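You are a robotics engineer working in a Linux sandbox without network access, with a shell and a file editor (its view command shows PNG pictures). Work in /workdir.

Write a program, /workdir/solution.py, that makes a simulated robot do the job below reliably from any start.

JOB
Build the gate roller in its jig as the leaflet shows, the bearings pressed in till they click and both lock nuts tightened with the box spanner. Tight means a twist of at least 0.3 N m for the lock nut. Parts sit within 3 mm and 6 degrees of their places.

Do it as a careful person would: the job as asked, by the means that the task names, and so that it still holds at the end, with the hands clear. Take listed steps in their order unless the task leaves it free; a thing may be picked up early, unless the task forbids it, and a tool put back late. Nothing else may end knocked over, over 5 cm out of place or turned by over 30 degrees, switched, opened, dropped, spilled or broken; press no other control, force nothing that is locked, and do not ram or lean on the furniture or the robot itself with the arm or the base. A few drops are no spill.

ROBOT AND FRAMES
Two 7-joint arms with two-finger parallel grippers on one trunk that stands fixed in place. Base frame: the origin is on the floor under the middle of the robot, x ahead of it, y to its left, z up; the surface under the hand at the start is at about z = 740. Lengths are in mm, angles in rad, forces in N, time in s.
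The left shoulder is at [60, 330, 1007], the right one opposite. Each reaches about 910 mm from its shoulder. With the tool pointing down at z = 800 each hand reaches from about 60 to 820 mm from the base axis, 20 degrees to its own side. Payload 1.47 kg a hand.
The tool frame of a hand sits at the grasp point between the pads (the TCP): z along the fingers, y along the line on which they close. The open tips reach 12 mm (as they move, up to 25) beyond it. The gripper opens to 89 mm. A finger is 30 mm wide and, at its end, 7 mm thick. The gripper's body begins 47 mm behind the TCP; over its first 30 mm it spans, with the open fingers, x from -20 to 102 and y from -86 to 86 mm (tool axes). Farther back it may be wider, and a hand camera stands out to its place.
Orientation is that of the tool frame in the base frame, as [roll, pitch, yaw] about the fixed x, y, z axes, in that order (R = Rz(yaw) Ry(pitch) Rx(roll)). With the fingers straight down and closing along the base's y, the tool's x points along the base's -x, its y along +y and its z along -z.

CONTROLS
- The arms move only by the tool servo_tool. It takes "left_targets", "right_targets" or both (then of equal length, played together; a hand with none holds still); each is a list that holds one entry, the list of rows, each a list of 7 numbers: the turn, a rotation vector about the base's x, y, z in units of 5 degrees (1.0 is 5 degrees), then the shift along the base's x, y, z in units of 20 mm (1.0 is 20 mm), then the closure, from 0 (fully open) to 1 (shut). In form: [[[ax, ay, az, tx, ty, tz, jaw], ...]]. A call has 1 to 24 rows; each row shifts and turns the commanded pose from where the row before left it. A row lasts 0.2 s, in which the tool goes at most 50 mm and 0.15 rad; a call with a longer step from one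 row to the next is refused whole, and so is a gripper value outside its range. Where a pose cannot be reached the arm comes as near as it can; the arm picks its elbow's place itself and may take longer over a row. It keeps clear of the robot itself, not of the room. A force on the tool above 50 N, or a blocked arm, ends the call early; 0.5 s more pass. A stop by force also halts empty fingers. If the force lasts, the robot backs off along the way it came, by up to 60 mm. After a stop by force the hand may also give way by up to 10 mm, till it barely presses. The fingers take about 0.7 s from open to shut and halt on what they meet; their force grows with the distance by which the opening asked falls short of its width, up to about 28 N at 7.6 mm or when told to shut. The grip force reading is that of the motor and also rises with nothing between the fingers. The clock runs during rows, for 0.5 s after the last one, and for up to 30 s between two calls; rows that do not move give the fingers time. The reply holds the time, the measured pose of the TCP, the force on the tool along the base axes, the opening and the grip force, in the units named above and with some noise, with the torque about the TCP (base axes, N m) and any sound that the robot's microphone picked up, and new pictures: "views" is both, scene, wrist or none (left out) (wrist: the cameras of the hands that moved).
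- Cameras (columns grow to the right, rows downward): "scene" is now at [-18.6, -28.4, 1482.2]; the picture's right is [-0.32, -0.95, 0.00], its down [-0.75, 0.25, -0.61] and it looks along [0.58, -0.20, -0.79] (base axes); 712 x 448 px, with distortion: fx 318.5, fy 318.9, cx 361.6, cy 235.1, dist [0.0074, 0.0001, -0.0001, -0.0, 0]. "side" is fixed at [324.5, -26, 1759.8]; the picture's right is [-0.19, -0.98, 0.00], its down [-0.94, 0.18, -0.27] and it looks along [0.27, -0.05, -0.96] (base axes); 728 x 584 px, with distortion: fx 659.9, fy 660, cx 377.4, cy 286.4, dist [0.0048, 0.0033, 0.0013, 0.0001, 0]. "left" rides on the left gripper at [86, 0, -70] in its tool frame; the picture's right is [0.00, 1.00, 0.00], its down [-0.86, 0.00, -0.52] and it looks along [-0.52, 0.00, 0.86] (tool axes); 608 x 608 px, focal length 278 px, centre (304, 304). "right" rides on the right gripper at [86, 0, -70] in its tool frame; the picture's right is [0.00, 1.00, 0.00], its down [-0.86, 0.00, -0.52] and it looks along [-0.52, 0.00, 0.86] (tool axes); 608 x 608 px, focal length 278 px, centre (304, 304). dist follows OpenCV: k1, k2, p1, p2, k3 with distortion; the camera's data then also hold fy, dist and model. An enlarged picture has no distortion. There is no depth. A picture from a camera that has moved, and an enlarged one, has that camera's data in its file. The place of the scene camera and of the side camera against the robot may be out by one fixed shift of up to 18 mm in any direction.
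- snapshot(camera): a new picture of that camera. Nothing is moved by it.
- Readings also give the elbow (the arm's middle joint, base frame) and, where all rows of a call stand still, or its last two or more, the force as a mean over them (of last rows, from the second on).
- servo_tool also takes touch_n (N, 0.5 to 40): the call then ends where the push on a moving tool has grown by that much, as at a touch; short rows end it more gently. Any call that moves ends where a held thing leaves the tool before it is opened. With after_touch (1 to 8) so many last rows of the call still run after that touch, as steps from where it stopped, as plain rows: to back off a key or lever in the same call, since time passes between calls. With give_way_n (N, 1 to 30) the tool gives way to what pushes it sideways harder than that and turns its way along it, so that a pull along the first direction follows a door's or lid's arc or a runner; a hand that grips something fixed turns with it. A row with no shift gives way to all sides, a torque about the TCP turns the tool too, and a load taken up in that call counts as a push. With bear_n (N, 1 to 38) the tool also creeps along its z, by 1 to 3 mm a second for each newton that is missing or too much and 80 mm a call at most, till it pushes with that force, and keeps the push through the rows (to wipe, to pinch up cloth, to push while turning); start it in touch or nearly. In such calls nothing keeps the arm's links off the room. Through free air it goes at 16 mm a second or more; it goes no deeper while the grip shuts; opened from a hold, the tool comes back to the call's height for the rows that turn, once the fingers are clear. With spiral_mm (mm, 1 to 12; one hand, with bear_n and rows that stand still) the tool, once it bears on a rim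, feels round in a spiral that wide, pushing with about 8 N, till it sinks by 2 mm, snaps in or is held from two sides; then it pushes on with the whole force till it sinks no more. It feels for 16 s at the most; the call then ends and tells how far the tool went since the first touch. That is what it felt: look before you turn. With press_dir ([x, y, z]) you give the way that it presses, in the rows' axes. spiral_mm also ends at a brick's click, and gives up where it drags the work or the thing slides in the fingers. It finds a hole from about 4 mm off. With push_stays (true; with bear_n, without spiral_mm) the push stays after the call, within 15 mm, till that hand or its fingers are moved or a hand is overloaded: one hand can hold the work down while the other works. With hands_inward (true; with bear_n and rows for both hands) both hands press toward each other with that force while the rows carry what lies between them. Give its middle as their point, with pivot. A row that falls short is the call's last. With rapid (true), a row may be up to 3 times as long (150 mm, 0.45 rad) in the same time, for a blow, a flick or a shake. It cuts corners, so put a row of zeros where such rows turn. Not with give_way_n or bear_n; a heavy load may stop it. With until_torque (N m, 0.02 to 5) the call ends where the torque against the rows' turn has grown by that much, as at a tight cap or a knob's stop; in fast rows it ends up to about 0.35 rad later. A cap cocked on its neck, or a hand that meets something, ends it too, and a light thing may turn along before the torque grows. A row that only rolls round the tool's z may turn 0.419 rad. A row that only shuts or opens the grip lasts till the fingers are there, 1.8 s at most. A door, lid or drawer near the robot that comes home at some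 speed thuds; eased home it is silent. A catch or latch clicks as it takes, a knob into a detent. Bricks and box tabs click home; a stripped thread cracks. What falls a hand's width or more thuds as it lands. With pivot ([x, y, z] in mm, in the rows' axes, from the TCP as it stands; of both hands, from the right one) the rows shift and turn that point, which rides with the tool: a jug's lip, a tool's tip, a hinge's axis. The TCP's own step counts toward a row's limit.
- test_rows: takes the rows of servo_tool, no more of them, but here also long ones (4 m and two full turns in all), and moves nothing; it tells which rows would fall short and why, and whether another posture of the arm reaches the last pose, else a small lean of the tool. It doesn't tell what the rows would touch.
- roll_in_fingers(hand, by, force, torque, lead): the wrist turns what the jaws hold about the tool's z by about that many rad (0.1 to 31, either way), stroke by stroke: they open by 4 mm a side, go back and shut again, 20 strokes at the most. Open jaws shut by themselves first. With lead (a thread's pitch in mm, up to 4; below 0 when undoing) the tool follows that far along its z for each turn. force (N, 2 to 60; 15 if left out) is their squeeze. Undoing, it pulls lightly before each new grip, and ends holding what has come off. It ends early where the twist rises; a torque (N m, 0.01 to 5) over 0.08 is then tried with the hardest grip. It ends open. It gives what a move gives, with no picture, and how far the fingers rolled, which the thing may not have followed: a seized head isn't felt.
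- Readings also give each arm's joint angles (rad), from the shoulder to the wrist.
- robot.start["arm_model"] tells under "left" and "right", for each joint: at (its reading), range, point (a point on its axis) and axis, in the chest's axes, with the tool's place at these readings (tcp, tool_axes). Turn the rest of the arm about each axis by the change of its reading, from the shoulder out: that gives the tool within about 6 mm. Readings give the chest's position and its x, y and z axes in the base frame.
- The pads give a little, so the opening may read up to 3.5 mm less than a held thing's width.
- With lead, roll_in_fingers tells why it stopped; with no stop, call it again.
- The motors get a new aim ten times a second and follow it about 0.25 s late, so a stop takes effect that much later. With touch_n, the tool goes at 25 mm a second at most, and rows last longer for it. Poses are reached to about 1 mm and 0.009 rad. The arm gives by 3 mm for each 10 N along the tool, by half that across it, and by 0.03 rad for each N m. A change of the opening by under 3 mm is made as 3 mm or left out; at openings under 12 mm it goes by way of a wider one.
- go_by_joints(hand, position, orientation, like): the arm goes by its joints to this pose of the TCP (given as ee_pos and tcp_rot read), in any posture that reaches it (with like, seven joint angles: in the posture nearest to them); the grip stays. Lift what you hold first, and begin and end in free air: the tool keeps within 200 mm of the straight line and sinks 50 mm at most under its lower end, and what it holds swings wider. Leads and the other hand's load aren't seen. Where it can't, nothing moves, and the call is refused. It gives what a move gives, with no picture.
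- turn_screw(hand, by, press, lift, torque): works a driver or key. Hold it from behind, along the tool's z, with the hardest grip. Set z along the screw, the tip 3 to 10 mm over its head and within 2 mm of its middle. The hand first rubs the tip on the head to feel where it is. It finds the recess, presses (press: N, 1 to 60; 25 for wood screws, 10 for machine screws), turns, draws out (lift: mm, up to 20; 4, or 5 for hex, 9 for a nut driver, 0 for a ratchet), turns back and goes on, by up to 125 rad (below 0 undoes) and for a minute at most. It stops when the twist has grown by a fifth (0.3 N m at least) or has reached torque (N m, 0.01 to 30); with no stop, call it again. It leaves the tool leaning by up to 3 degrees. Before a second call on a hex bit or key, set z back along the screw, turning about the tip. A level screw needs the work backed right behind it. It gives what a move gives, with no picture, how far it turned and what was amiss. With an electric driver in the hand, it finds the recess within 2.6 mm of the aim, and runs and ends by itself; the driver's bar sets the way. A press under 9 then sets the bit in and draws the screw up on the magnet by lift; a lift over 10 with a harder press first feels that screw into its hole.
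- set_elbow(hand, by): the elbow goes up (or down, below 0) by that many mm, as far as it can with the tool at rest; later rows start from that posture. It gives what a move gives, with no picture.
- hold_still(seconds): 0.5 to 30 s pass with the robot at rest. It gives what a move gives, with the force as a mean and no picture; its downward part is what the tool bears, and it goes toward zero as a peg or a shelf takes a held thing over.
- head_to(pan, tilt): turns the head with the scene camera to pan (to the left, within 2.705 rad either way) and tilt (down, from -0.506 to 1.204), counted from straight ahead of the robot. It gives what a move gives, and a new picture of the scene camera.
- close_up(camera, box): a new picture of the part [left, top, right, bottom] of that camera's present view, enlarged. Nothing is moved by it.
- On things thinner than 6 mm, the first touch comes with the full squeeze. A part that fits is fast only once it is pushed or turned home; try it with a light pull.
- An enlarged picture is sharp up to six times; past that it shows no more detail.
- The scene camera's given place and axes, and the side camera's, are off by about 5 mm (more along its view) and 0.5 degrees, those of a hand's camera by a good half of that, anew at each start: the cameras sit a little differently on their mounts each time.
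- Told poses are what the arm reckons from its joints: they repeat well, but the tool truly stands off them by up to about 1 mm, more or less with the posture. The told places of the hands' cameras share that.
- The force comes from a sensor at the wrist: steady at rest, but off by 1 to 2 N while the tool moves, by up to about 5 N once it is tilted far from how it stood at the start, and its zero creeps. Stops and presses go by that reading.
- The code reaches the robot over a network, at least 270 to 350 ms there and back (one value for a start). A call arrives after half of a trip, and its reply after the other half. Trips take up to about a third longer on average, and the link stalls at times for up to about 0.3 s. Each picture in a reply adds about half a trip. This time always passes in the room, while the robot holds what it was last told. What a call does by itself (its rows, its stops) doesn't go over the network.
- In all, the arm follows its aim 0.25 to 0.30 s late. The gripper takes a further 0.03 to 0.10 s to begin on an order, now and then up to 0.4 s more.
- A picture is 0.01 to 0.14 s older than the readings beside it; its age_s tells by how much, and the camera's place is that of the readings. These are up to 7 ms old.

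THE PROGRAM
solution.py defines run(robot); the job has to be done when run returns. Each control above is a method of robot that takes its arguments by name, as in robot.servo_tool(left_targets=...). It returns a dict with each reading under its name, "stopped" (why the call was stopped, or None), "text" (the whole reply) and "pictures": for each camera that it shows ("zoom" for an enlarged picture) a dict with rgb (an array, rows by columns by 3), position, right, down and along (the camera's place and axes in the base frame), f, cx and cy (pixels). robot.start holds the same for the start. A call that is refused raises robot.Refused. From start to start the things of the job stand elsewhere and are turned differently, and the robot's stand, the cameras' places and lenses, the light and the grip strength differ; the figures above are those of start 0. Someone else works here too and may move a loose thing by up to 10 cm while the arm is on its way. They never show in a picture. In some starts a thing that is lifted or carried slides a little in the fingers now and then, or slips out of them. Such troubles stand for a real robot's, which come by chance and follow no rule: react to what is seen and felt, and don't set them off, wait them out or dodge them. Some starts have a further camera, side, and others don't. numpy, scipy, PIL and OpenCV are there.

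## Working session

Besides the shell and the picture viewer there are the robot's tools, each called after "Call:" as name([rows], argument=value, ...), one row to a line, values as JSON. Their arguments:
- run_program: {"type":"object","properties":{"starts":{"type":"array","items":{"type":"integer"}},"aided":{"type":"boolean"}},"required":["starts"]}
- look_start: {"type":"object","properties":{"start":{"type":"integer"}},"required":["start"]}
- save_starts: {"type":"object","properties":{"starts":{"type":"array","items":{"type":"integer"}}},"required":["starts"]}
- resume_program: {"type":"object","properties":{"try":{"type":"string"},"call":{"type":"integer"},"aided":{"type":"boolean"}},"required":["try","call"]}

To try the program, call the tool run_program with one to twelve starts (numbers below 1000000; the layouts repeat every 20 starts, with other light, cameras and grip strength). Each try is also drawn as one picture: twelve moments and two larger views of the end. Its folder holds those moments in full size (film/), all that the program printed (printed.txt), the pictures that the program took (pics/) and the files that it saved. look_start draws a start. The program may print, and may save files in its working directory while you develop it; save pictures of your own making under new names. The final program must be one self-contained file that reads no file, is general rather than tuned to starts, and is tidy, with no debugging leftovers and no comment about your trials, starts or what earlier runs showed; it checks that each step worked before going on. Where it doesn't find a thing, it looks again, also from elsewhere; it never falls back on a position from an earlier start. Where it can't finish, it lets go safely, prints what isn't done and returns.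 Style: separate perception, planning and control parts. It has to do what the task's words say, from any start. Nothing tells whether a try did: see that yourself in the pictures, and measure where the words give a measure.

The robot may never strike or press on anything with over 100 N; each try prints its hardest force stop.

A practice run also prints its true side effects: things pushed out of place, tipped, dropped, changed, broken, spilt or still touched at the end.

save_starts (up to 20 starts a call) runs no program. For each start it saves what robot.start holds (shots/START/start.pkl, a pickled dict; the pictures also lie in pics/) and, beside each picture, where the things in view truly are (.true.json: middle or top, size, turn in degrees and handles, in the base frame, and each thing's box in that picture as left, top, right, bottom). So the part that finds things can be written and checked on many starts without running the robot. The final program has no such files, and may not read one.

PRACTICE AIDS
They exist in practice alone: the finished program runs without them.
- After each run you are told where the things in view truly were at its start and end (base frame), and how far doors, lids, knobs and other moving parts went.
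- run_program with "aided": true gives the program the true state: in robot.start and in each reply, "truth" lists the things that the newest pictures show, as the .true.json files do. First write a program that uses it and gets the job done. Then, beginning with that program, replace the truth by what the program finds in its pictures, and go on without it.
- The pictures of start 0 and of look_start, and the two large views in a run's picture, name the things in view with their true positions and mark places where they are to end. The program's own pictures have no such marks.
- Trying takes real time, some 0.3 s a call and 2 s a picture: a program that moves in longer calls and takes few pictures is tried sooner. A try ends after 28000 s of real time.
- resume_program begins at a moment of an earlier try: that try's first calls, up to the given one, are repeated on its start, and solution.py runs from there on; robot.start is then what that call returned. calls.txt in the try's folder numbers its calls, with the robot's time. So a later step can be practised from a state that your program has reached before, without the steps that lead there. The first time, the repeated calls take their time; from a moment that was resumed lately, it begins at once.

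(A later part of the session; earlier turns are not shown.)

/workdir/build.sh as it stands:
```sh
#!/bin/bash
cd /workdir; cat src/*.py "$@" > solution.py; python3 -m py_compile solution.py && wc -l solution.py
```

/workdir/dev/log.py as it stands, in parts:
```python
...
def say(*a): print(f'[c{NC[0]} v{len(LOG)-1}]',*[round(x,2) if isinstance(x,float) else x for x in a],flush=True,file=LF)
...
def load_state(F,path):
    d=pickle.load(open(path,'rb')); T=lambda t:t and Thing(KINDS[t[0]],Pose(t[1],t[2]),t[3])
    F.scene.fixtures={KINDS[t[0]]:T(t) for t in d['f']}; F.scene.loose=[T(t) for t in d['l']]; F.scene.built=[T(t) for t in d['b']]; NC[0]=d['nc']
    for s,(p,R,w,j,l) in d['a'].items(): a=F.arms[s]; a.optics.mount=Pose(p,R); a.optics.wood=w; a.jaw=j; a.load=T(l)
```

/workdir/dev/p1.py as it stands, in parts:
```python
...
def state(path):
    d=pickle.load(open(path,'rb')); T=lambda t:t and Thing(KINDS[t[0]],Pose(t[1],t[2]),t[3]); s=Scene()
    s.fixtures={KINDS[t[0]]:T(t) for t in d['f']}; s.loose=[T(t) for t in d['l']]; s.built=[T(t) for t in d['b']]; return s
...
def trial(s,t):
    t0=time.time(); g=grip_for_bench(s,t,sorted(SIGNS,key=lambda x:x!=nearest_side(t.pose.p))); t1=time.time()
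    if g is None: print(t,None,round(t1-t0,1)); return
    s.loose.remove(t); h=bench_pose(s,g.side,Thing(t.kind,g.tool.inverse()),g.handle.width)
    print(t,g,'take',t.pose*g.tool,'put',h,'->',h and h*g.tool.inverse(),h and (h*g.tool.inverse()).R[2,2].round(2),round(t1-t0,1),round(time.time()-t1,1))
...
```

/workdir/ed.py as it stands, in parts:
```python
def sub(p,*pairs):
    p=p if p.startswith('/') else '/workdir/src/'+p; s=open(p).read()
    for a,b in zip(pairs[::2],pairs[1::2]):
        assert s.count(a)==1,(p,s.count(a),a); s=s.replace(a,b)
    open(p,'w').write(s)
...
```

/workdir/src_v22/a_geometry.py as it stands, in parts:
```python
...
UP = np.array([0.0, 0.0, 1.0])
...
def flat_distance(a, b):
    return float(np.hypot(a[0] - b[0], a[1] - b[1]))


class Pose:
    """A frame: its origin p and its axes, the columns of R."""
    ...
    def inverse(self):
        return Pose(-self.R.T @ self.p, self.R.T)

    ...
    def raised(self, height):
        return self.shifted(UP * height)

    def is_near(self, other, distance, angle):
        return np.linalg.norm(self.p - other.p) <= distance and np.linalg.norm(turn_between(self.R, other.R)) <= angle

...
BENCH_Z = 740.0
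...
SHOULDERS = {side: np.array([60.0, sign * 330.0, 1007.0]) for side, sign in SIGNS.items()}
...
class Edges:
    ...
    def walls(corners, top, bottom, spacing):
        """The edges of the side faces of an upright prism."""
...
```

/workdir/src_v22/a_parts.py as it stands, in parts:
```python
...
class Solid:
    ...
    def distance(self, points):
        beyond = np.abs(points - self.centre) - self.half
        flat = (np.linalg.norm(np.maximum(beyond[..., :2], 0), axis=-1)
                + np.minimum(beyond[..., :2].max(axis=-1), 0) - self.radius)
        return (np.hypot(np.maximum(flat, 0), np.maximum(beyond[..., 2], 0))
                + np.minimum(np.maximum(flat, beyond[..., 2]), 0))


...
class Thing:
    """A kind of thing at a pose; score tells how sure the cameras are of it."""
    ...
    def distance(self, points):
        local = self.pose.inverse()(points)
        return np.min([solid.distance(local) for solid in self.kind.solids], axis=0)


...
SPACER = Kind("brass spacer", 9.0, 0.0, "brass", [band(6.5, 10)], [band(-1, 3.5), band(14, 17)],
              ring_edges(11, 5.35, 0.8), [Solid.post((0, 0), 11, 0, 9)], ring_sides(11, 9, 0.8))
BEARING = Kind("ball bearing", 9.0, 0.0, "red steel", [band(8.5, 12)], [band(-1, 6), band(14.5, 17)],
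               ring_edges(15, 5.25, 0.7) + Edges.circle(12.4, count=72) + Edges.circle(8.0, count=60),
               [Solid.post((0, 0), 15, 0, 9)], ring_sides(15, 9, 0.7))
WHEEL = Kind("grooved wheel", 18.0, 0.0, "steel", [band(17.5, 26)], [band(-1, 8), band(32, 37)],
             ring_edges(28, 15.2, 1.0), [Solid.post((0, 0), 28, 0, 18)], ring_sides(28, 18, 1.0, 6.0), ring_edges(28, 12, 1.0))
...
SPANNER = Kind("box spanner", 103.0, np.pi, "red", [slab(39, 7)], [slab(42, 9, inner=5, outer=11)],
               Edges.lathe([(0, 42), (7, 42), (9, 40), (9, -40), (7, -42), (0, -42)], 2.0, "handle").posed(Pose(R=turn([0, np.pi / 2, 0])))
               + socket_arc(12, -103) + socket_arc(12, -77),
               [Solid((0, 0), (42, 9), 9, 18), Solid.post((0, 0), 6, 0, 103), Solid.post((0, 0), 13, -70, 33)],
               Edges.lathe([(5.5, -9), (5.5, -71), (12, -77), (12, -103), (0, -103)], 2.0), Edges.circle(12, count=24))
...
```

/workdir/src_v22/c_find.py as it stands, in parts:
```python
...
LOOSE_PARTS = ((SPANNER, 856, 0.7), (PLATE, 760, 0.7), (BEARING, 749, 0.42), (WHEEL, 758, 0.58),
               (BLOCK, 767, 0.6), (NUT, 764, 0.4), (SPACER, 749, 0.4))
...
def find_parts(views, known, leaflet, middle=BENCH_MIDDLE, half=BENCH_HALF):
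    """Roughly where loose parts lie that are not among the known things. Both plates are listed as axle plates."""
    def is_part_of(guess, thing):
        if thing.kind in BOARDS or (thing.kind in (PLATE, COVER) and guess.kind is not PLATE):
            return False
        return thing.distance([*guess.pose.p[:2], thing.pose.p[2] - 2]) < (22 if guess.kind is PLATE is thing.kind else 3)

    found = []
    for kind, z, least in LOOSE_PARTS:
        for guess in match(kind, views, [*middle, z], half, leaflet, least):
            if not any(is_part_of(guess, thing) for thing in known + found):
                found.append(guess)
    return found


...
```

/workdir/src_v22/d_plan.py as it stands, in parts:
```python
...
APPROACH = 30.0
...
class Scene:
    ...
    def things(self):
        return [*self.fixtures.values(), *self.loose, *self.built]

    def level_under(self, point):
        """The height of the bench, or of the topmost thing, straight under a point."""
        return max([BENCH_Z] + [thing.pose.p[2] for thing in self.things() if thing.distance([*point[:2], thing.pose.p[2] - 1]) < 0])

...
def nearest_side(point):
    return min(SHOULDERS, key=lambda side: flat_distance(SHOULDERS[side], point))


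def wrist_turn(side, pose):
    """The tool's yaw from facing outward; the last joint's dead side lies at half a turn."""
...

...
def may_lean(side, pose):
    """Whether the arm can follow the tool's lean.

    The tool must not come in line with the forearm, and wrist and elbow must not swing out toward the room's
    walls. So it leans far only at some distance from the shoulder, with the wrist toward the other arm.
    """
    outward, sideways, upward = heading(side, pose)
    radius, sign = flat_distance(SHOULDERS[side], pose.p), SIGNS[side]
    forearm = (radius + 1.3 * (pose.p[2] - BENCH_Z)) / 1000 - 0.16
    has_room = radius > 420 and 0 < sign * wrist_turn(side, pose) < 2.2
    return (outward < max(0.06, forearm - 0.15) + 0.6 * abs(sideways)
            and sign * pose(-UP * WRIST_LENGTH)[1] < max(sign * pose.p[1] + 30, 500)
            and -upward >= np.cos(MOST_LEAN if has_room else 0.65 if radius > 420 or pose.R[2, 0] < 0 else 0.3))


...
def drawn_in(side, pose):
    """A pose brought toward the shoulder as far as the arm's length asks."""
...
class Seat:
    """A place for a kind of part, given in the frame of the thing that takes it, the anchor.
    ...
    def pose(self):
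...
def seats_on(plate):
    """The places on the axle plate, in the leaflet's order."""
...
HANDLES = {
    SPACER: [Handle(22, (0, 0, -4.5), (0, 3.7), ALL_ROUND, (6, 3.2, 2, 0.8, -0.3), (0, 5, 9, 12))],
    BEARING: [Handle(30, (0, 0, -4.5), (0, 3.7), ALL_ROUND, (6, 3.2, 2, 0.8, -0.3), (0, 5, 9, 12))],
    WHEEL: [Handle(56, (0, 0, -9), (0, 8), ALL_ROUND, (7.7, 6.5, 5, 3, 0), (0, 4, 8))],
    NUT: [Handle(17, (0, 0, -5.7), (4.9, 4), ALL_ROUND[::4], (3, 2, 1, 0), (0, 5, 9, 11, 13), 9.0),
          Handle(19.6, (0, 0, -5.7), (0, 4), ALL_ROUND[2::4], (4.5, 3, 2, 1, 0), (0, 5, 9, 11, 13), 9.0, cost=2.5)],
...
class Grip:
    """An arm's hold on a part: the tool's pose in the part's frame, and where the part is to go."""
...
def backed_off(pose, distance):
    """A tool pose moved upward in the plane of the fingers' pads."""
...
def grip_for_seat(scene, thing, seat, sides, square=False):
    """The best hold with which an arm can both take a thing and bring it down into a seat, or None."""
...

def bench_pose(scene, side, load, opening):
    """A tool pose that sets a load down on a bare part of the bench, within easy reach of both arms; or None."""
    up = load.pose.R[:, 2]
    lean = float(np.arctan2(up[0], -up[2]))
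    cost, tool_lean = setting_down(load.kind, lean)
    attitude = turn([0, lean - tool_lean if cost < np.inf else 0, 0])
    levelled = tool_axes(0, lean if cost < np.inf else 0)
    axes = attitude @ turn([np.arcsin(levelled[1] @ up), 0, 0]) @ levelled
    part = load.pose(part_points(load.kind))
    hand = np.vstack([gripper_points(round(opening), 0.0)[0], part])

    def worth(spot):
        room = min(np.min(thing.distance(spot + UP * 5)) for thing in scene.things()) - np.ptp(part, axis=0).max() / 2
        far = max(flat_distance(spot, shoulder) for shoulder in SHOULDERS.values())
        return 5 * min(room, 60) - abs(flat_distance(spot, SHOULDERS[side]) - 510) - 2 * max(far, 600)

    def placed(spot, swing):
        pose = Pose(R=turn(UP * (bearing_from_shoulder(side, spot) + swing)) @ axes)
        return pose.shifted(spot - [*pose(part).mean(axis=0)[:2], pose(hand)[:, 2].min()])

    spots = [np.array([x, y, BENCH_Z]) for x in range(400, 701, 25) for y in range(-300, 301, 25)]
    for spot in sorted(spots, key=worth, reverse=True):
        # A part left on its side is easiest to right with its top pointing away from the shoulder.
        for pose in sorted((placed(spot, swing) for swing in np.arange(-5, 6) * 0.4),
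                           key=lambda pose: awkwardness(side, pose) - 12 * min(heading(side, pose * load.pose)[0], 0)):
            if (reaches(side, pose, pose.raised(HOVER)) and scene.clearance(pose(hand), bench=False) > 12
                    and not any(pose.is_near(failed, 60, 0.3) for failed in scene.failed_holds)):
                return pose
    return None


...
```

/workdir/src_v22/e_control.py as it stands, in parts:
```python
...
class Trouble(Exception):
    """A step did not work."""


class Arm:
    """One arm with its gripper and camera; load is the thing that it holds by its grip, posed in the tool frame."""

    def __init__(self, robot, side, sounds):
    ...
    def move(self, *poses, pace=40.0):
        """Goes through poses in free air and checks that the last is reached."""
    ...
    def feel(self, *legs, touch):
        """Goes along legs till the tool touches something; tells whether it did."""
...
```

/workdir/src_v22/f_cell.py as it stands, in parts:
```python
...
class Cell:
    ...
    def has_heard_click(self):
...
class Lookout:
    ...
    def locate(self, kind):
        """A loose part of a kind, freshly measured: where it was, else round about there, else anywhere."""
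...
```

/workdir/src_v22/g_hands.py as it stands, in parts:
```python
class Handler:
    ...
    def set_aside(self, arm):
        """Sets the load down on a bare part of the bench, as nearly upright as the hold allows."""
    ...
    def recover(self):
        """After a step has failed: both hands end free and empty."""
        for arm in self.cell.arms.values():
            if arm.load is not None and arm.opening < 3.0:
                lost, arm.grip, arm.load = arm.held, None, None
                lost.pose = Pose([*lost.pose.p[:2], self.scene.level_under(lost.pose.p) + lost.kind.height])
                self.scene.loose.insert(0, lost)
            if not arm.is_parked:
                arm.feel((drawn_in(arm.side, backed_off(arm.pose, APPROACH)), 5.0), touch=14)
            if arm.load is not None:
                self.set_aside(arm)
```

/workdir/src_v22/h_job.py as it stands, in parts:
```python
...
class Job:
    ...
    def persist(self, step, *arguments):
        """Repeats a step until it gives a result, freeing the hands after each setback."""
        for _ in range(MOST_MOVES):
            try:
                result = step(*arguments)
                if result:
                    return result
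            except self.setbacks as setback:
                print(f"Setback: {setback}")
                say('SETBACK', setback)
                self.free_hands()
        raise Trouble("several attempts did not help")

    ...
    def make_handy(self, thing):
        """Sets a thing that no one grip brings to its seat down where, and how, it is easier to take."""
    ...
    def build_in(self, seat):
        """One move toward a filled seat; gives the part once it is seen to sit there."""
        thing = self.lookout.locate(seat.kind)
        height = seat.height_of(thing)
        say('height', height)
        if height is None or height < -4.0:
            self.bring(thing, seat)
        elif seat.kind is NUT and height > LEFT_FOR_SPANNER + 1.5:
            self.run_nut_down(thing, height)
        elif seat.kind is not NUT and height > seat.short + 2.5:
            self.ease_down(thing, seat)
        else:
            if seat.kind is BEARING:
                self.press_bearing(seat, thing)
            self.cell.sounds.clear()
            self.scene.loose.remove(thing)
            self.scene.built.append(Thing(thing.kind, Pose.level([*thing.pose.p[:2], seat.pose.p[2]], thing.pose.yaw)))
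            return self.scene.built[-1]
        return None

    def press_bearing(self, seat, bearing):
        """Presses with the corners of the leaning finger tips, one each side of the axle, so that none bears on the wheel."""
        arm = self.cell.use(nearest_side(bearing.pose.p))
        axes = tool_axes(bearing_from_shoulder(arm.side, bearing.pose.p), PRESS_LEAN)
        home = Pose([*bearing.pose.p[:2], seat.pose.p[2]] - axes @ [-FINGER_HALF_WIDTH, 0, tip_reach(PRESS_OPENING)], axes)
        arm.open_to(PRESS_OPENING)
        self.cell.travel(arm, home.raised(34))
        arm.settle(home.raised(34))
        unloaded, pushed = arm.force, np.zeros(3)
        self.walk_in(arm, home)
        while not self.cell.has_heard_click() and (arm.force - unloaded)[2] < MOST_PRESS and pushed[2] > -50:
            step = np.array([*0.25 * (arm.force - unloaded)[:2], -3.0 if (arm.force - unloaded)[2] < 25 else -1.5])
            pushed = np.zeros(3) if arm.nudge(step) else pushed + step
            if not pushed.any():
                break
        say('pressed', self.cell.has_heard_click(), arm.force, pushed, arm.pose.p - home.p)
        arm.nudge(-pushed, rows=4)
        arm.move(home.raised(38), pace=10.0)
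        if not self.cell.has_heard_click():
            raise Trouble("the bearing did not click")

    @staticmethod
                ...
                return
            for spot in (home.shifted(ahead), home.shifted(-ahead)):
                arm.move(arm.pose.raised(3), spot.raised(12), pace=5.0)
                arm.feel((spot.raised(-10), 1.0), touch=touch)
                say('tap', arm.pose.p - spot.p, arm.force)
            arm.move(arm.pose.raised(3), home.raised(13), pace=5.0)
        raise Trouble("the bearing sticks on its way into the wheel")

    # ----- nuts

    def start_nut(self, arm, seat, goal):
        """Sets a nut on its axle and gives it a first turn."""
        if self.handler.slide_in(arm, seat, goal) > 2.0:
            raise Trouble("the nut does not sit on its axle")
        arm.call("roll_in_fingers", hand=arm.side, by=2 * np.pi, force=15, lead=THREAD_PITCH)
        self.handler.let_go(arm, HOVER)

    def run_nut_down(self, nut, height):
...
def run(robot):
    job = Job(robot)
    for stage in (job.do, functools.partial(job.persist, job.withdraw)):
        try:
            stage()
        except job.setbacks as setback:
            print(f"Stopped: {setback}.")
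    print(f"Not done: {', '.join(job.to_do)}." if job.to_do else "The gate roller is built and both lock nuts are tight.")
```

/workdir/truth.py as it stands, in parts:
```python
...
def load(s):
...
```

```bash
cd /workdir && python3 - <<'E'
from ed import *
sub('d_plan.py',
'''    The tool must not come in line with the forearm, and wrist and elbow must not swing out toward the room's
    walls. So it leans far only at some distance from the shoulder, with the wrist toward the other arm.
''','''    The tool must not come in line with the forearm, save at full stretch, and wrist and elbow must not swing out
    toward the room's walls. So it leans far only at some distance from the shoulder, with the wrist toward the other arm.
''',
'''    has_room = radius > 420 and 0 < sign * wrist_turn(side, pose) < 2.2
    return (outward < max(0.06, forearm - 0.15) + 0.6 * abs(sideways)
''','''    has_room = radius > 420 and -0.14 < sign * wrist_turn(side, pose) < 2.2
    return (outward < max(0.06, forearm - 0.15) + 0.6 * abs(sideways) + max(radius - 810, 0) / 200
''',
'''    def level_under(self''','''    def loosen(self, thing):
        self.built.remove(thing)
        self.loose.insert(0, thing)

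    def level_under(self''',
'''    def worth(spot):
        room = min(np.min(thing.distance(spot + UP * 5)) for thing in scene.things()) - np.ptp(part, axis=0).max() / 2
        far = max(flat_distance(spot, shoulder) for shoulder in SHOULDERS.values())
        return 5 * min(room, 60) - abs(flat_distance(spot, SHOULDERS[side]) - 510) - 2 * max(far, 600)

''','',
'''    spots = [np.array([x, y, BENCH_Z]) for x in range(400, 701, 25) for y in range(-300, 301, 25)]
    for spot in sorted(spots, key=worth, reverse=True):
''','''    for spot in bare_spots(scene, side, np.ptp(part, axis=0).max() / 2):
''',
'''def bench_pose(scene, side, load, opening):
    """A tool pose that sets a load down on a bare part of the bench, within easy reach of both arms; or None."""
''','''def bare_spots(scene, side, radius):
    """Points on the bench, first those that have room for a thing of some radius within easy reach of both arms."""
    def worth(spot):
        room = min(np.min(thing.distance(spot + UP * 5)) for thing in scene.things()) - radius
        far = max(flat_distance(spot, shoulder) for shoulder in SHOULDERS.values())
        return 5 * min(room, 60) - abs(flat_distance(spot, SHOULDERS[side]) - 510) - 2 * max(far, 600)

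    return sorted((np.array([x, y, BENCH_Z]) for x in range(400, 701, 25) for y in range(-300, 301, 25)), key=worth, reverse=True)


def bench_pose(scene, side, load, opening):
    """A tool pose that sets a load down on a bare part of the bench, or None."""
''')
sub('c_find.py','''    for kind, z, least in LOOSE_PARTS:
''','''    for kind, z, least in LOOSE_PARTS:
        if kind is SPANNER and any(thing.kind is SPANNER for thing in known):
            continue
''')
sub('e_control.py','''    """A step did not work."""
''','''    """A step did not work."""


class GivenUp(Exception):
    """A step is not worth another attempt."""
''')
sub('g_hands.py','''            if not arm.is_parked:
                arm.feel((drawn_in(arm.side, backed_off(arm.pose, APPROACH)), 5.0), touch=14)
''','','''            if arm.load is not None and arm.opening < 3.0:
''','''            if not arm.is_parked:
                arm.feel((drawn_in(arm.side, backed_off(arm.pose, APPROACH)), 5.0), touch=14)
            if arm.load is not None and arm.opening < 3.0:
''')
sub('h_job.py',
'''raise Trouble("several attempts did not help")''','''raise GivenUp("several attempts did not help")''',
'''        except job.setbacks as setback:
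            print(f"Stopped''','''        except (GivenUp, *job.setbacks) as setback:
            print(f"Stopped''',
'''        else:
            if seat.kind is BEARING:
                self.press_bearing(seat, thing)
            self.cell.sounds.clear()
''','''        elif seat.kind is BEARING and not any(self.press_bearing(seat, thing) for _ in range(2)):
            self.turn_bearing_over(seat, thing)
        else:
            self.cell.sounds.clear()
''',
'''    def press_bearing(self, seat, bearing):
        """Presses with the corners of the leaning finger tips, one each side of the axle, so that none bears on the wheel."""
''','''    # ----- bearings

    def press_bearing(self, seat, bearing):
        """Presses with the corners of the leaning finger tips, so that none bears on the wheel; tells whether it clicked."""
''',
'''        if not self.cell.has_heard_click():
            raise Trouble("the bearing did not click")
''','''        return self.cell.has_heard_click()
''',
'''    # ----- nuts
''','''    def lay_out(self, kind, face):
        """One move toward a ring that lies on the bench with the face on top that now looks the given way; gives the ring."""
        ring = self.lookout.locate(kind)
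        if ring.pose.R[:, 2] @ face < 0:
            ring.pose *= kind.turned_over
        self.make_handy(ring)
        return self.scene.loose[0]

    def turn_bearing_over(self, seat, bearing):
        """A bearing clicks only one way up, and both its faces look alike. One that sank in silently is got out and turned over.

        Its wheel is lowered over a pile of two spacers, which lifts the bearing out, and then goes back on the axle.
        """
        wheel_seat = next(each for each in seats_on(seat.anchor) if each.kind is WHEEL and each.pose.is_near(seat.pose, 5, np.pi))
        wheel = next(each for each in self.scene.built if each.kind is WHEEL and each.pose.is_near(seat.pose, 20, np.pi))
        self.scene.loose.remove(bearing)
        spot = Pose(bare_spots(self.scene, nearest_side(wheel.pose.p), WHEEL.radius)[0])
        lower = self.persist(self.build_in, Seat(SPACER, None, spot.raised(SPACER.height), 0.0, 0.0))
        upper = self.persist(self.build_in, Seat(SPACER, lower, Pose(UP * SPACER.height), 0.0, 0.0, SPACER.edges))
        self.scene.loosen(wheel)
        wheel = self.persist(self.build_in, Seat(WHEEL, upper, Pose(), WHEEL.height, 0.0, SPACER.edges))
        self.scene.loose.insert(0, Thing(BEARING, wheel.pose.raised(BEARING.height)))
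        on_its_rim = self.persist(self.lay_out, BEARING, -UP)
        self.persist(self.lay_out, BEARING, on_its_rim.pose.R[:, 2])
        self.scene.loosen(wheel)
        self.persist(self.build_in, wheel_seat)
        self.scene.loosen(upper)
        self.persist(self.lay_out, SPACER, UP)
        self.scene.loosen(lower)

    # ----- nuts
''')
E
cat > dev/r6.py <<'E'

def run(robot):
    J=Job(robot); load_state(J.cell,'/workdir/runs/022_start214/state_12.pkl')
    S=J.scene; J.cell.arms['right'].jaw=0.6
    S.loose=[t for t in S.loose if not (t.kind is BEARING and t.pose.p[0]<500)]
    seat=seats_on(S.built[0])[4]
    S.loose.insert(0,Thing(BEARING,seat.pose))
    say('RESULT',J.persist(J.build_in,seat))
E
./build.sh dev/log.py dev/r6.py; grep -n "close_up" runs/025_start214/calls.txt | tail -2; cd dev; cat ld.py | head -20; python3 - <<'E'
from p1 import *
s=state('/workdir/runs/022_start210/state_12.pkl')
for p in ([915,-130],[900,-200],[890,-130],[930,-330],[925,-130],[880,-400],[920,420]):
    s.loose=[t for t in s.loose if t.kind is not BEARING]; t=Thing(BEARING,Pose([*p,749])); s.loose.append(t)
    print(round(flat_distance(t.pose.p,SHOULDERS[nearest_side(t.pose.p)])),grip_for_seat(s,t,seats_on(s.built[0])[4],['right','left'])); trial(s,t)
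E
```

```text
2252 solution.py
240:240 587.7 s close_up
247:247 601.5 s close_up
import glob,pickle,sys,os
exec(''.join(open(f).read() for f in sorted(glob.glob('/workdir/src/*.py'))))
np.set_printoptions(precision=2,suppress=True,linewidth=200)
sys.path.insert(0,'/workdir')
from mont import mont
import truth
def say(*a): pass
def rundir(n): return sorted(glob.glob(f'/workdir/runs/{int(n):03d}_*'))[0] if not os.path.isdir(str(n)) else n
def views(run,which=None):
    out=[]; O={}
    def OP(d):
        o=O.setdefault(d.get('oid',len(out)),Optics()); o.mount=Pose(*d['mount']); o.wood=d.get('wood',o.wood); return o
    with open(rundir(run)+'/views.pkl','rb') as f:
        while True:
            try: d=pickle.load(f)
            except EOFError: break
            if which is not None and len(out) not in which: OP(d); out.append(None); continue
            d['rgb']=cv2.imdecode(d['jpg'],1)[...,::-1]; v=View(d,OP(d),d.get('opening',88.8)); v.tag=d['tag']; v.n=len(out); out.append(v)
    return out
def show(ims,cols=3,w=None,out='/workdir/v/m.png'): mont([np.ascontiguousarray(i[...,::-1]) for i in ims],out,cols,w)
878 None
<ball bearing [ 915. -130.  749.] y0.0 t0.0 s1.00> <grip right w30 <[-13.46   0.    18.4 ] y0.0 t57.3> lean 1.0 c9.30 goal None> take <[ 901.54 -130.    767.4 ] y0.0 t57.3> put <[388.9   49.55 770.08] y2.3 t51.6> -> <[400.45  50.02 750.42] y2.3 t5.7> 1.0 0.4 0.3
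850 None
<ball bearing [ 900. -200.  749.] y0.0 t0.0 s1.00> <grip right w30 <[-6.57 -1.76 22.2 ] y15.0 t40.1> lean 0.7 c7.79 goal None> take <[ 893.43 -201.76  771.2 ] y15.0 t40.1> put <[393.21  49.72 771.2 ] y2.3 t40.1> -> <[400.  50. 749.] y-12.7 t0.0> 1.0 0.6 0.3
854 None
<ball bearing [ 890. -130.  749.] y0.0 t0.0 s1.00> <grip right w30 <[-6.57 -1.76 22.2 ] y15.0 t40.1> lean 0.7 c7.76 goal None> take <[ 883.43 -131.76  771.2 ] y15.0 t40.1> put <[393.21  49.72 771.2 ] y2.3 t40.1> -> <[400.  50. 749.] y-12.7 t0.0> 1.0 0.5 0.3
870 None
<ball bearing [ 930. -330.  749.] y0.0 t0.0 s1.00> <grip right w30 <[-10.73   2.87  19.63] y-15.0 t51.6> lean 0.9 c8.34 goal None> take <[ 919.27 -327.13  768.63] y-15.0 t51.6> put <[388.9   49.55 768.63] y2.3 t51.6> -> <[400.  50. 749.] y17.3 t0.0> 1.0 0.3 0.3
888 None
<ball bearing [ 925. -130.  749.] y0.0 t0.0 s1.00> None 0.4
823 None
<ball bearing [ 880. -400.  749.] y0.0 t0.0 s1.00> <grip right w30 <[-0.83  0.   22.05] y0.0 t28.6> lean 0.5 c6.07 goal None> take <[ 879.17 -400.    771.05] y0.0 t28.6> put <[400.06  49.17 771.05] y94.0 t28.6> -> <[400.  50. 749.] y94.0 t0.0> 1.0 0.3 0.3
865 None
<ball bearing [920. 420. 749.] y0.0 t0.0 s1.00> None 0.5
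```

Call:
resume_program(try="025_start214", call=246, aided=true)

```text
start 214: the program ran to its end; ended at 706 s after 48 calls; force stops 0; side effects: none; picture: runs/026_start214/film.png
truly, at the start (base frame, mm): axle plate middle [728.0, 52.0, 769.0], turned -84.0 degrees; stem block middle [383.0, 170.0, 754.0], turned 12.0 degrees; cover plate middle [709.0, 237.0, 766.0], turned -88.0 degrees; grooved wheel middle [643.0, -255.0, 749.0], turned 98.0 degrees; brass spacer middle [799.0, -18.0, 744.0], turned 15.0 degrees; grooved wheel middle [572.0, -356.0, 749.0], turned -46.0 degrees; brass spacer middle [573.0, -225.0, 744.0], turned -111.0 degrees; brass spacer middle [423.0, -94.0, 744.0], turned 44.0 degrees; ball bearing middle [433.0, -18.0, 744.0], turned -152.0 degrees; lock nut middle [707.0, -215.0, 756.0], turned -88.0 degrees; ball bearing middle [733.0, -57.0, 744.0], turned 84.0 degrees; lock nut middle [720.0, -250.0, 764.0], turned -90.0 degrees; box spanner middle [550.0, 390.0, 808.0], turned 0.0 degrees
truly, at the end (base frame, mm): axle plate middle [581.0, 1.0, 787.0], turned -90.0 degrees; stem block middle [383.0, 170.0, 754.0], turned 12.0 degrees; cover plate middle [709.0, 237.0, 766.0], turned -88.0 degrees; grooved wheel middle [595.0, 45.0, 780.0], turned 128.0 degrees; brass spacer middle [595.0, 46.0, 775.0], turned 6.0 degrees; grooved wheel middle [595.0, -45.0, 780.0], turned 60.0 degrees; brass spacer middle [595.0, -44.0, 775.0], turned -95.0 degrees; brass spacer middle [423.0, -94.0, 744.0], turned 44.0 degrees; ball bearing middle [595.0, 45.0, 784.0], turned -102.0 degrees; lock nut middle [707.0, -215.0, 756.0], turned -88.0 degrees; ball bearing middle [733.0, -57.0, 744.0],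 turned 84.0 degrees; lock nut middle [720.0, -250.0, 764.0], turned -90.0 degrees; roller leaflet middle [929.0, 0.0, 873.0], turned -90.0 degrees; box spanner middle [550.0, 390.0, 808.0], turned 0.0 degrees
```

```bash
cd /workdir; grep -v "hover\|\] aim\|\] down" runs/026_start214/log.txt | cut -c1-200 | head -90
```

```text
[c159 v0] inspect <ball bearing [594.74  45.47 788.78] y-90.0 t0.0 s1.00> None
[c167 v4] new [<ball bearing [445.14   4.67 749.  ] y0.0 t0.0 s0.67>, <brass spacer [721.14   3.07 749.  ] y0.0 t0.0 s0.99>]
[c169 v5] inspect <ball bearing [445.14   4.67 749.  ] y0.0 t0.0 s0.67> <ball bearing [444.54   4.39 749.39] y0.0 t0.0 s0.88>
[c169 v5] height None
[c169 v5] <grip left w30 <[ 0.   0.  19.2] y-45.0 t0.0> lean 0.0 c2.10 goal <[594.74  45.47 794.98] y15.0 t0.0>>
[c177 v6] shut 29.7 [ 0.9  0.5 -0.3]
[c182 v8] in hand 0.88 [ 0.06  0.03 19.01] [-0.63  0.73 -0.51] [-0. -0.  0.] 29.7
[c186 v8] slide [-0.13  0.12 -0.19] 28.8 [-0.4  1.2  3.2]
[c190 v9] inspect <ball bearing [594.35  44.9  794.79] y14.7 t0.2 s1.00> <ball bearing [594.41  45.12 790.33] y0.0 t1.4 s0.81>
[c190 v9] height 1.55
[c197 v9]   > servo_tool {'touch_n': 4} stopped in row 22 (left hand): the force on the tool changed by as much as was asked  <[600.   42.6 818.6] y-28.0 t20.0> [ 0.6  0.8 -0.5] [-0.15  0.05 -0.04] 13
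[c197 v9] press touch [0.69 0.09 1.28] 13.2
[c203 v9]   > servo_tool {} None {'heard': 'snap'} <[599.7  42.7 817.5] y-28.0 t20.9> [-3.8  3.1 21.5] [-0.03  0.27 -0.05] 13.5
[c203 v9] pressed True [-3.8  3.1 21.5] [ -3.47   2.27 -18.  ] [0.39 0.19 0.18]
[c205 v9] RESULT <ball bearing [594.41  45.12 788.78] y0.0 t0.0 s1.00>
```

```bash
cd /workdir && cat > dev/r6.py <<'E'

def run(robot):
    J=Job(robot); load_state(J.cell,'/workdir/runs/022_start214/state_12.pkl')
    H,L,S=J.handler,J.lookout,J.scene
    arm=J.cell.arms['right']; arm.jaw=1.0
    S.loose=[t for t in S.loose if not (t.kind is BEARING and t.pose.p[0]<500)]
    seat=seats_on(S.built[0])[4]
    arm.load=Thing(BEARING,arm.pose.inverse()*Pose([594.8,45.2,794.5])); arm.grip=Grip('right',HANDLES[BEARING][0],arm.load.pose.inverse(),0,0)
    arm.move(arm.pose.raised(50),pace=3.0); H.set_aside(arm)
    r=J.persist(J.lay_out,BEARING,-UP); J.persist(J.lay_out,BEARING,r.pose.R[:,2])
    say('==== FLIPPED',[t['tilt'] for t in robot.snapshot(camera='scene')['truth'] if 'bearing' in t['name']])
    say('RESULT',J.persist(J.build_in,seat))
E
./build.sh dev/log.py dev/r6.py
```

```text
2256 solution.py
```

Call:
resume_program(try="022_start214", call=173, aided=true)

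```text
start 214: the program ran to its end; ended at 1211 s after 345 calls; force stops 1, the hardest at 50 N; side effects: none; picture: runs/027_start214/film.png
truly, at the start (base frame, mm): axle plate middle [728.0, 52.0, 769.0], turned -84.0 degrees; stem block middle [383.0, 170.0, 754.0], turned 12.0 degrees; cover plate middle [709.0, 237.0, 766.0], turned -88.0 degrees; grooved wheel middle [643.0, -255.0, 749.0], turned 98.0 degrees; brass spacer middle [799.0, -18.0, 744.0], turned 15.0 degrees; grooved wheel middle [572.0, -356.0, 749.0], turned -46.0 degrees; brass spacer middle [573.0, -225.0, 744.0], turned -111.0 degrees; brass spacer middle [423.0, -94.0, 744.0], turned 44.0 degrees; ball bearing middle [433.0, -18.0, 744.0], turned -152.0 degrees; lock nut middle [707.0, -215.0, 756.0], turned -88.0 degrees; ball bearing middle [733.0, -57.0, 744.0], turned 84.0 degrees; lock nut middle [720.0, -250.0, 764.0], turned -90.0 degrees; box spanner middle [550.0, 390.0, 808.0], turned 0.0 degrees
truly, at the end (base frame, mm): axle plate middle [581.0, 1.0, 787.0], turned -90.0 degrees; stem block middle [383.0, 170.0, 754.0], turned 12.0 degrees; cover plate middle [709.0, 237.0, 766.0], turned -88.0 degrees; grooved wheel middle [595.0, 46.0, 780.0], turned 144.0 degrees; brass spacer middle [401.0, -48.0, 744.0], turned 50.0 degrees; brass spacer middle [595.0, 46.0, 775.0], turned 7.0 degrees; grooved wheel middle [595.0, -45.0, 780.0], turned 60.0 degrees; brass spacer middle [595.0, -44.0, 775.0], turned -95.0 degrees; brass spacer middle [426.0, 25.0, 744.0], turned 60.0 degrees; ball bearing middle [595.0, 46.0, 784.0], turned 166.0 degrees; lock nut middle [707.0, -215.0, 756.0], turned -88.0 degrees; ball bearing middle [733.0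, -57.0, 744.0], turned 84.0 degrees; lock nut middle [720.0, -250.0, 764.0], turned -90.0 degrees; roller leaflet middle [929.0, 0.0, 873.0], turned -90.0 degrees; box spanner middle [550.0, 390.0, 808.0], turned 0.0 degrees
Setback: the ball bearing is no longer where it was
```

```bash
cd /workdir && sed -n '/FLIPPED/,$p' runs/027_start214/log.txt | grep -v "hover\|\] down\|in hand\|height None\|as much as was" | cut -c1-170 | head -90
```

```text
[c204 v5] ==== FLIPPED [180, 0]
[c205 v5]   > set_elbow {'hand': 'left', 'by': 300} None {'left hand out of reach, approached as far as the arm can': 'row 1', 'stops so far': '1, the hardest at 50 N'} <
[c206 v5]   > servo_tool {} None {'stops so far': '1, the hardest at 50 N'} <[428.8 420.  999.6] y-0.3 t0.3> [0.5 0.4 0.1] [-0.08  0.05  0.01] 42.3
[c207 v5]   > go_by_joints {'hand': 'left', 'position': [430.0, 420.0, 1000.0], 'orientation': [3.141592653589793, 0, 0], 'like': [0, -0.3, 0, 2.2, 0, 1.2, 0]} None {'sto
[c208 v5]   > servo_tool {} None {'stops so far': '1, the hardest at 50 N'} <[391.9  48.7 848.6] y-40.1 t0.2> [ 0.4  0.6 -0.1] [-0.13  0.05  0.01] 42.3
[c209 v6] inspect <ball bearing [450.98   0.34 753.9 ] y-174.3 t23.1 s1.00> <ball bearing [448.56  -0.4  749.39] y-0.0 t0.6 s0.91>
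[c209 v6] <grip right w30 <[-0.   0.  19.2] y45.0 t0.0> lean 0.0 c2.12 goal <[594.74  45.47 794.98] y-15.0 t0.0>>
[c210 v6]   > servo_tool {} None {'stops so far': '1, the hardest at 50 N'} <[ 429.7  419.9 1000. ] y0.2 t0.2> [0.4 0.4 0. ] [-0.08  0.05  0.02] 42.3
[c211 v6]   > servo_tool {} None {'stops so far': '1, the hardest at 50 N'} <[ 429.2 -420.2  999.3] y0.0 t0.2> [-0.2 -0.2  0. ] [ 0.05 -0.03 -0.01] 41.7
[c212 v6]   > servo_tool {} None {'stops so far': '1, the hardest at 50 N'} <[448.2  -0.3 798.3] y44.9 t0.4> [-0.2 -0.2  0.4] [ 0.03 -0.03 -0.01] 41.7
[c214 v7]   > servo_tool {} None {'stops so far': '1, the hardest at 50 N'} <[449.8   0.6 799.1] y44.9 t0.4> [-0.1 -0.2  0. ] [ 0.04 -0.02 -0.01] 41.7
[c215 v7]   > servo_tool {} None {'stops so far': '1, the hardest at 50 N'} <[448.8   1.4 798.7] y44.9 t1.1> [ 0.  -0.2  0.1] [ 0.04  0.   -0.01] 41.7
[c216 v7]   > servo_tool {} None {'stops so far': '1, the hardest at 50 N'} <[448.8   1.2 798.8] y45.4 t0.4> [-0.2  0.2  0.2] [-0.02 -0.03 -0.01] 41.7
[c217 v7]   > servo_tool {} None {'stops so far': '1, the hardest at 50 N'} <[448.7   1.  799. ] y44.9 t0.4> [-0.1  0.  -0.1] [ 0.01 -0.01 -0.01] 41.7
[c218 v7]   > servo_tool {'touch_n': 5} None {'stops so far': '1, the hardest at 50 N'} <[449.5   0.7 768.6] y44.9 t0.4> [-0.2  0.   0.2] [ 0.01 -0.03 -0.01] 41.7
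[c219 v7]   > servo_tool {} None {'stops so far': '1, the hardest at 50 N'} <[449.5   0.7 768.7] y44.9 t0.4> [ 0.  -0.4  0.2] [0.03 0.   0.  ] 30.0
[c219 v7] shut 30.0 [ 0.  -0.4  0.2]
[c220 v7]   > servo_tool {'touch_n': 11} None {'stops so far': '1, the hardest at 50 N'} <[449.2   0.5 793.8] y44.8 t0.4> [-0.3 -0.2 -0.5] [ 0.04 -0.04 -0.02] 30.0
[c221 v7]   > servo_tool {} None {'stops so far': '1, the hardest at 50 N'} <[533.9  10.3 856.2] y30.0 t0.1> [ 0.2 -0.2 -0.2] [0.04 0.03 0.  ] 30.0
[c222 v8] aim 0.95 [ 0.3   0.49 -0.  ]
[c223 v8]   > servo_tool {} None {'stops so far': '1, the hardest at 50 N'} <[595.5  45.4 855.8] y29.9 t0.4> [ 0.  -0.2 -0.3] [ 0.04  0.01 -0.01] 30.0
[c225 v9]   > servo_tool {} None {'stops so far': '1, the hardest at 50 N'} <[596.3  46.2 847.1] y29.9 t0.4> [-0.3  0.   0. ] [ 0.   -0.04 -0.01] 30.0
[c226 v9]   > servo_tool {} None {'stops so far': '1, the hardest at 50 N'} <[595.5  46.3 847.1] y29.9 t0.4> [-0.3 -0.2  0. ] [ 0.03 -0.04 -0.01] 30.0
[c227 v9]   > servo_tool {'touch_n': 6} None {'stops so far': '1, the hardest at 50 N'} <[595.7  46.  813.5] y29.9 t0.4> [-0.7 -0.4  1.9] [-0.03  0.   -0.02] 30.0
[c227 v9] slide [ 0.01 -0.22 -0.72] 28.8 [-0.7 -0.4  1.9]
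[c228 v9]   > servo_tool {} None {'stops so far': '1, the hardest at 50 N'} <[595.5  46.1 813.1] y29.9 t0.4> [-0.5  0.3  1.6] [-0.01 -0.02 -0.02] 35.7
[c229 v9]   > servo_tool {} None {'stops so far': '1, the hardest at 50 N'} <[595.1  46.8 855.5] y29.9 t0.5> [-0.4  0.3 -0.5] [-0.02 -0.05 -0.01] 35.7
[c230 v9]   > servo_tool {} None {'stops so far': '1, the hardest at 50 N'} <[ 429.7 -420.4  999.1] y0.4 t0.1> [ 0.1  0.1 -0.3] [ 0.    0.01 -0.02] 35.7
[c231 v9]   > servo_tool {} None {'stops so far': '1, the hardest at 50 N'} <[527.2  81.2 888.2] y-28.0 t0.3> [0.8 0.5 0.2] [-0.12  0.11  0.  ] 42.3
[c232 v10] inspect <ball bearing [594.99  45.69 794.27] y-15.1 t0.2 s1.00> <ball bearing [595.02  44.52 789.7 ] y-0.0 t1.2 s0.77>
[c232 v10] height 0.92
[c233 v10]   > servo_tool {} None {'stops so far': '1, the hardest at 50 N'} <[527.2  81.6 888.4] y-28.0 t0.3> [ 0.7  0.4 -0.1] [-0.09  0.1   0.  ] 13.5
[c234 v10]   > servo_tool {} None {'stops so far': '1, the hardest at 50 N'} <[599.8  42.7 850.5] y-28.1 t20.1> [ 0.5  0.6 -1. ] [-0.14  0.02 -0.04] 13.2
[c235 v10]   > servo_tool {} None {'stops so far': '1, the hardest at 50 N'} <[600.4  42.  851.8] y-28.0 t20.1> [ 0.2  0.6 -0.6] [-0.12  0.01 -0.03] 13.2
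[c236 v10]   > servo_tool {} None {'stops so far': '1, the hardest at 50 N'} <[600.3  41.8 851.2] y-28.0 t20.1> [ 0.3  0.5 -0.6] [-0.12  0.   -0.03] 13.2
[c237 v10]   > servo_tool {} None {'stops so far': '1, the hardest at 50 N'} <[599.5  41.7 851.4] y-28.2 t20.0> [ 0.5  0.7 -0.7] [-0.14  0.02 -0.04] 13.2
[c238 v10]   > servo_tool {} None {'stops so far': '1, the hardest at 50 N'} <[599.7  41.8 851.4] y-28.1 t20.2> [ 0.6  0.7 -0.6] [-0.15  0.04 -0.05] 13.2
[c239 v10] press touch [ 0.38 -0.3   0.38] 13.2
[c240 v10]   > servo_tool {} None {'stops so far': '1, the hardest at 50 N'} <[600.5  41.4 817.7] y-28.1 t20.3> [-1.2  1.8  3.8] [-0.1   0.09 -0.04] 13.5
[c241 v10]   > servo_tool {} None {'stops so far': '1, the hardest at 50 N'} <[600.5  41.5 817.6] y-28.1 t20.5> [-1.9  1.8  7.5] [-0.11  0.12 -0.05] 13.5
[c242 v10]   > servo_tool {} None {'stops so far': '1, the hardest at 50 N'} <[600.5  41.5 817.6] y-28.1 t20.7> [-2.4  2.5 11.2] [-0.07  0.14 -0.04] 13.5
[c243 v10]   > servo_tool {} None {'stops so far': '1, the hardest at 50 N'} <[600.5  41.6 817.6] y-28.1 t20.8> [-2.8  3.2 15. ] [-0.04  0.17 -0.04] 13.5
[c244 v10]   > servo_tool {} None {'stops so far': '1, the hardest at 50 N'} <[600.5  41.6 817.6] y-28.1 t20.9> [-4.8  4.5 19.4] [ 0.02  0.25 -0.04] 13.5
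[c245 v10]   > servo_tool {} None {'stops so far': '1, the hardest at 50 N'} <[600.3  41.7 817.6] y-28.1 t21.2> [-2.9  3.3 22.2] [-0.03  0.19 -0.04] 13.5
[c246 v10]   > servo_tool {} None {'stops so far': '1, the hardest at 50 N'} <[600.3  41.7 817.5] y-28.2 t21.2> [-2.7  2.5 25.3] [-0.04  0.18 -0.04] 13.5
[c247 v10]   > servo_tool {} None {'stops so far': '1, the hardest at 50 N'} <[600.3  41.7 817.5] y-28.2 t21.4> [-2.5  2.8 27.7] [-0.04  0.19 -0.04] 13.5
[c248 v10]   > servo_tool {} None {'stops so far': '1, the hardest at 50 N'} <[600.3  41.7 817.5] y-28.2 t21.4> [-3.1  3.2 29. ] [-0.01  0.22 -0.06] 13.5
[c249 v10]   > servo_tool {} None {'stops so far': '1, the hardest at 50 N'} <[600.2  41.8 817.5] y-28.3 t21.6> [-2.   2.1 29.4] [-0.05  0.18 -0.04] 13.5
[c250 v10]   > servo_tool {} None {'stops so far': '1, the hardest at 50 N'} <[600.1  41.8 817.5] y-28.3 t21.8> [-1.7  2.3 31.5] [-0.05  0.18 -0.04] 13.5
[c251 v10]   > servo_tool {} None {'stops so far': '1, the hardest at 50 N'} <[600.   41.8 817.5] y-28.3 t22.1> [-1.1  1.4 33.5] [-0.07  0.16 -0.04] 13.5
[c252 v10]   > servo_tool {} None {'stops so far': '1, the hardest at 50 N'} <[600.   41.9 817.5] y-28.3 t22.1> [-1.6  1.7 34.8] [-0.06  0.19 -0.05] 13.5
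[c253 v10]   > servo_tool {} None {'stops so far': '1, the hardest at 50 N'} <[599.9  41.9 817.5] y-28.3 t22.2> [-1.4  2.  37.2] [-0.05  0.2  -0.04] 13.5
[c254 v10]   > servo_tool {} None {'stops so far': '1, the hardest at 50 N'} <[599.9  41.9 817.5] y-28.3 t22.3> [-2.1  2.4 38.6] [-0.04  0.22 -0.05] 13.5
[c255 v10]   > servo_tool {} None {'stops so far': '1, the hardest at 50 N'} <[599.8  41.9 817.5] y-28.3 t22.4> [-1.1  2.1 39.3] [-0.05  0.19 -0.05] 13.5
[c256 v10]   > servo_tool {} None {'stops so far': '1, the hardest at 50 N'} <[599.8  41.9 817.5] y-28.3 t22.5> [-2.3  2.1 41.9] [-0.06  0.24 -0.04] 14.1
[c257 v10]   > servo_tool {} stopped in row 2 (left hand): the arm was blocked (hand on something outside) {'stops so far': '2, the hardest at 50 N'} <[599.8  41.9 817.9]
[c257 v10] pressed False [-2.7  2.3  4.1] [0. 0. 0.] [-0.12 -0.    0.58]
[c258 v10]   > servo_tool {} None {'stops so far': '2, the hardest at 50 N'} <[600.   41.9 817.9] y-28.4 t22.6> [-1.4  1.7  2.4] [-0.14  0.07 -0.06] 13.5
[c259 v10]   > servo_tool {} None {'stops so far': '2, the hardest at 50 N'} <[600.   42.4 855.1] y-28.1 t20.2> [ 0.6  0.8 -1. ] [-0.15  0.03 -0.04] 13.2
[c260 v10]   > servo_tool {} None {'stops so far': '2, the hardest at 50 N'} <[599.9  42.  854.9] y-28.2 t20.2> [ 0.5  0.6 -1.1] [-0.14  0.   -0.03] 13.2
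[c261 v10]   > servo_tool {} None {'stops so far': '2, the hardest at 50 N'} <[600.4  41.9 850.3] y-27.6 t20.2> [ 0.4  0.7 -0.7] [-0.14  0.02 -0.03] 13.2
[c262 v10]   > servo_tool {} None {'stops so far': '2, the hardest at 50 N'} <[599.9  42.1 851.6] y-28.3 t19.6> [ 0.4  0.5 -1. ] [-0.14  0.01 -0.03] 13.2
[c263 v10]   > servo_tool {} None {'stops so far': '2, the hardest at 50 N'} <[600.   41.3 851.6] y-28.2 t20.2> [ 0.6  0.8 -0.9] [-0.17  0.03 -0.04] 13.2
[c264 v10]   > servo_tool {} None {'stops so far': '2, the hardest at 50 N'} <[599.9  42.4 851.1] y-28.2 t20.2> [ 0.7  0.6 -1. ] [-0.14  0.04 -0.05] 13.2
[c265 v10]   > servo_tool {} None {'stops so far': '2, the hardest at 50 N'} <[599.6  41.8 851.2] y-27.8 t20.1> [ 0.4  0.8 -1. ] [-0.16  0.01 -0.04] 13.2
[c266 v10] press touch [ 0.08 -0.1   0.18] 13.2
[c267 v10]   > servo_tool {} None {'stops so far': '2, the hardest at 50 N'} <[600.   41.8 817.4] y-28.1 t19.9> [0.3 1.2 3. ] [-0.09  0.04 -0.03] 13.2
[c268 v10]   > servo_tool {} None {'stops so far': '2, the hardest at 50 N'} <[600.   41.7 817.4] y-28.1 t20.0> [-1.8  2.5  7.6] [-0.05  0.12 -0.03] 13.2
[c269 v10]   > servo_tool {} None {'stops so far': '2, the hardest at 50 N'} <[600.   41.7 817.4] y-28.1 t20.0> [-4.   3.9 12.2] [ 0.01  0.22 -0.04] 13.2
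[c270 v10]   > servo_tool {} None {'stops so far': '2, the hardest at 50 N'} <[600.   41.8 817.3] y-28.1 t20.2> [-4.2  3.5 15.6] [ 0.    0.24 -0.03] 13.2
[c271 v10]   > servo_tool {} None {'stops so far': '2, the hardest at 50 N'} <[599.8  41.8 817.3] y-28.1 t20.5> [-2.9  3.7 18.4] [ 0.    0.2  -0.04] 13.2
[c272 v10]   > servo_tool {} None {'stops so far': '2, the hardest at 50 N'} <[599.8  41.8 817.3] y-28.2 t20.6> [-4.8  3.8 22.4] [ 0.01  0.27 -0.03] 13.2
[c273 v10]   > servo_tool {} None {'stops so far': '2, the hardest at 50 N'} <[599.6  42.  817.3] y-28.2 t21.0> [-2.9  2.6 25.3] [-0.01  0.2  -0.04] 13.5
[c274 v10]   > servo_tool {} None {'stops so far': '2, the hardest at 50 N'} <[599.6  42.  817.3] y-28.2 t21.1> [-3.3  2.9 26.6] [ 0.    0.23 -0.04] 13.5
[c275 v10]   > servo_tool {} None {'stops so far': '2, the hardest at 50 N'} <[599.5  42.  817.3] y-28.2 t21.2> [-2.8  3.1 29. ] [ 0.02  0.23 -0.04] 13.5
[c276 v10]   > servo_tool {} None {'stops so far': '2, the hardest at 50 N'} <[599.7  42.2 817.5] y-28.2 t21.5> [-1.6  1.9 29.4] [-0.04  0.19 -0.04] 13.5
[c277 v10]   > servo_tool {} None {'stops so far': '2, the hardest at 50 N'} <[599.6  42.2 817.5] y-28.2 t21.7> [-1.3  2.1 31.4] [-0.01  0.18 -0.03] 13.5
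[c278 v10]   > servo_tool {} None {'stops so far': '2, the hardest at 50 N'} <[599.6  42.2 817.5] y-28.2 t21.7> [-2.   2.7 32.9] [-0.02  0.2  -0.04] 13.5
[c279 v10]   > servo_tool {} None {'stops so far': '2, the hardest at 50 N'} <[599.5  42.3 817.5] y-28.2 t21.9> [-1.6  1.8 34.8] [-0.04  0.2  -0.03] 13.5
[c280 v10]   > servo_tool {} None {'stops so far': '2, the hardest at 50 N'} <[599.5  42.3 817.5] y-28.2 t21.9> [-2.2  2.3 36.2] [-0.04  0.23 -0.05] 13.5
[c281 v10]   > servo_tool {} None {'stops so far': '2, the hardest at 50 N'} <[599.4  42.3 817.5] y-28.2 t22.1> [-1.8  2.5 38.5] [-0.03  0.24 -0.05] 13.5
[c282 v10]   > servo_tool {} None {'stops so far': '2, the hardest at 50 N'} <[599.4  42.3 817.5] y-28.2 t22.1> [-2.6  3.  40. ] [-0.03  0.26 -0.05] 13.5
[c283 v10]   > servo_tool {} None {'stops so far': '2, the hardest at 50 N'} <[599.3  42.4 817.5] y-28.3 t22.3> [-2.   2.1 41.9] [-0.05  0.24 -0.05] 14.1
[c284 v10]   > servo_tool {} stopped in row 2 (left hand): the arm was blocked (hand on something outside) {'stops so far': '3, the hardest at 50 N'} <[599.2  42.4 817.9]
[c284 v10] pressed False [-0.9  1.8  1.4] [0. 0. 0.] [-0.72  0.5   0.58]
[c285 v10]   > servo_tool {} None {'stops so far': '3, the hardest at 50 N'} <[599.3  42.4 817.9] y-28.3 t22.4> [-1.6  2.1  2.5] [-0.13  0.07 -0.04] 13.5
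[c286 v10]   > servo_tool {} None {'stops so far': '3, the hardest at 50 N'} <[600.3  42.1 854.6] y-28.2 t20.4> [ 0.4  0.8 -1.2] [-0.17  0.   -0.03] 13.2
[c287 v10]   > servo_tool {} None {'stops so far': '3, the hardest at 50 N'} <[ 429.3  420.5 1000.3] y0.4 t0.3> [ 1.1  0.4 -0.7] [-0.08  0.16  0.01] 13.2
[c288 v10]   > servo_tool {} None {'stops so far': '3, the hardest at 50 N'} <[ 360.7 -135.   843.2] y32.9 t0.3> [ 0.1 -0.1  0. ] [ 0.02  0.01 -0.01] 35.7
[c289 v11] inspect <brass spacer [424.  -94.4 749. ] y0.0 t0.0 s0.84> <brass spacer [423.37 -94.15 749.02] y0.0 t0.0 s0.93>
```

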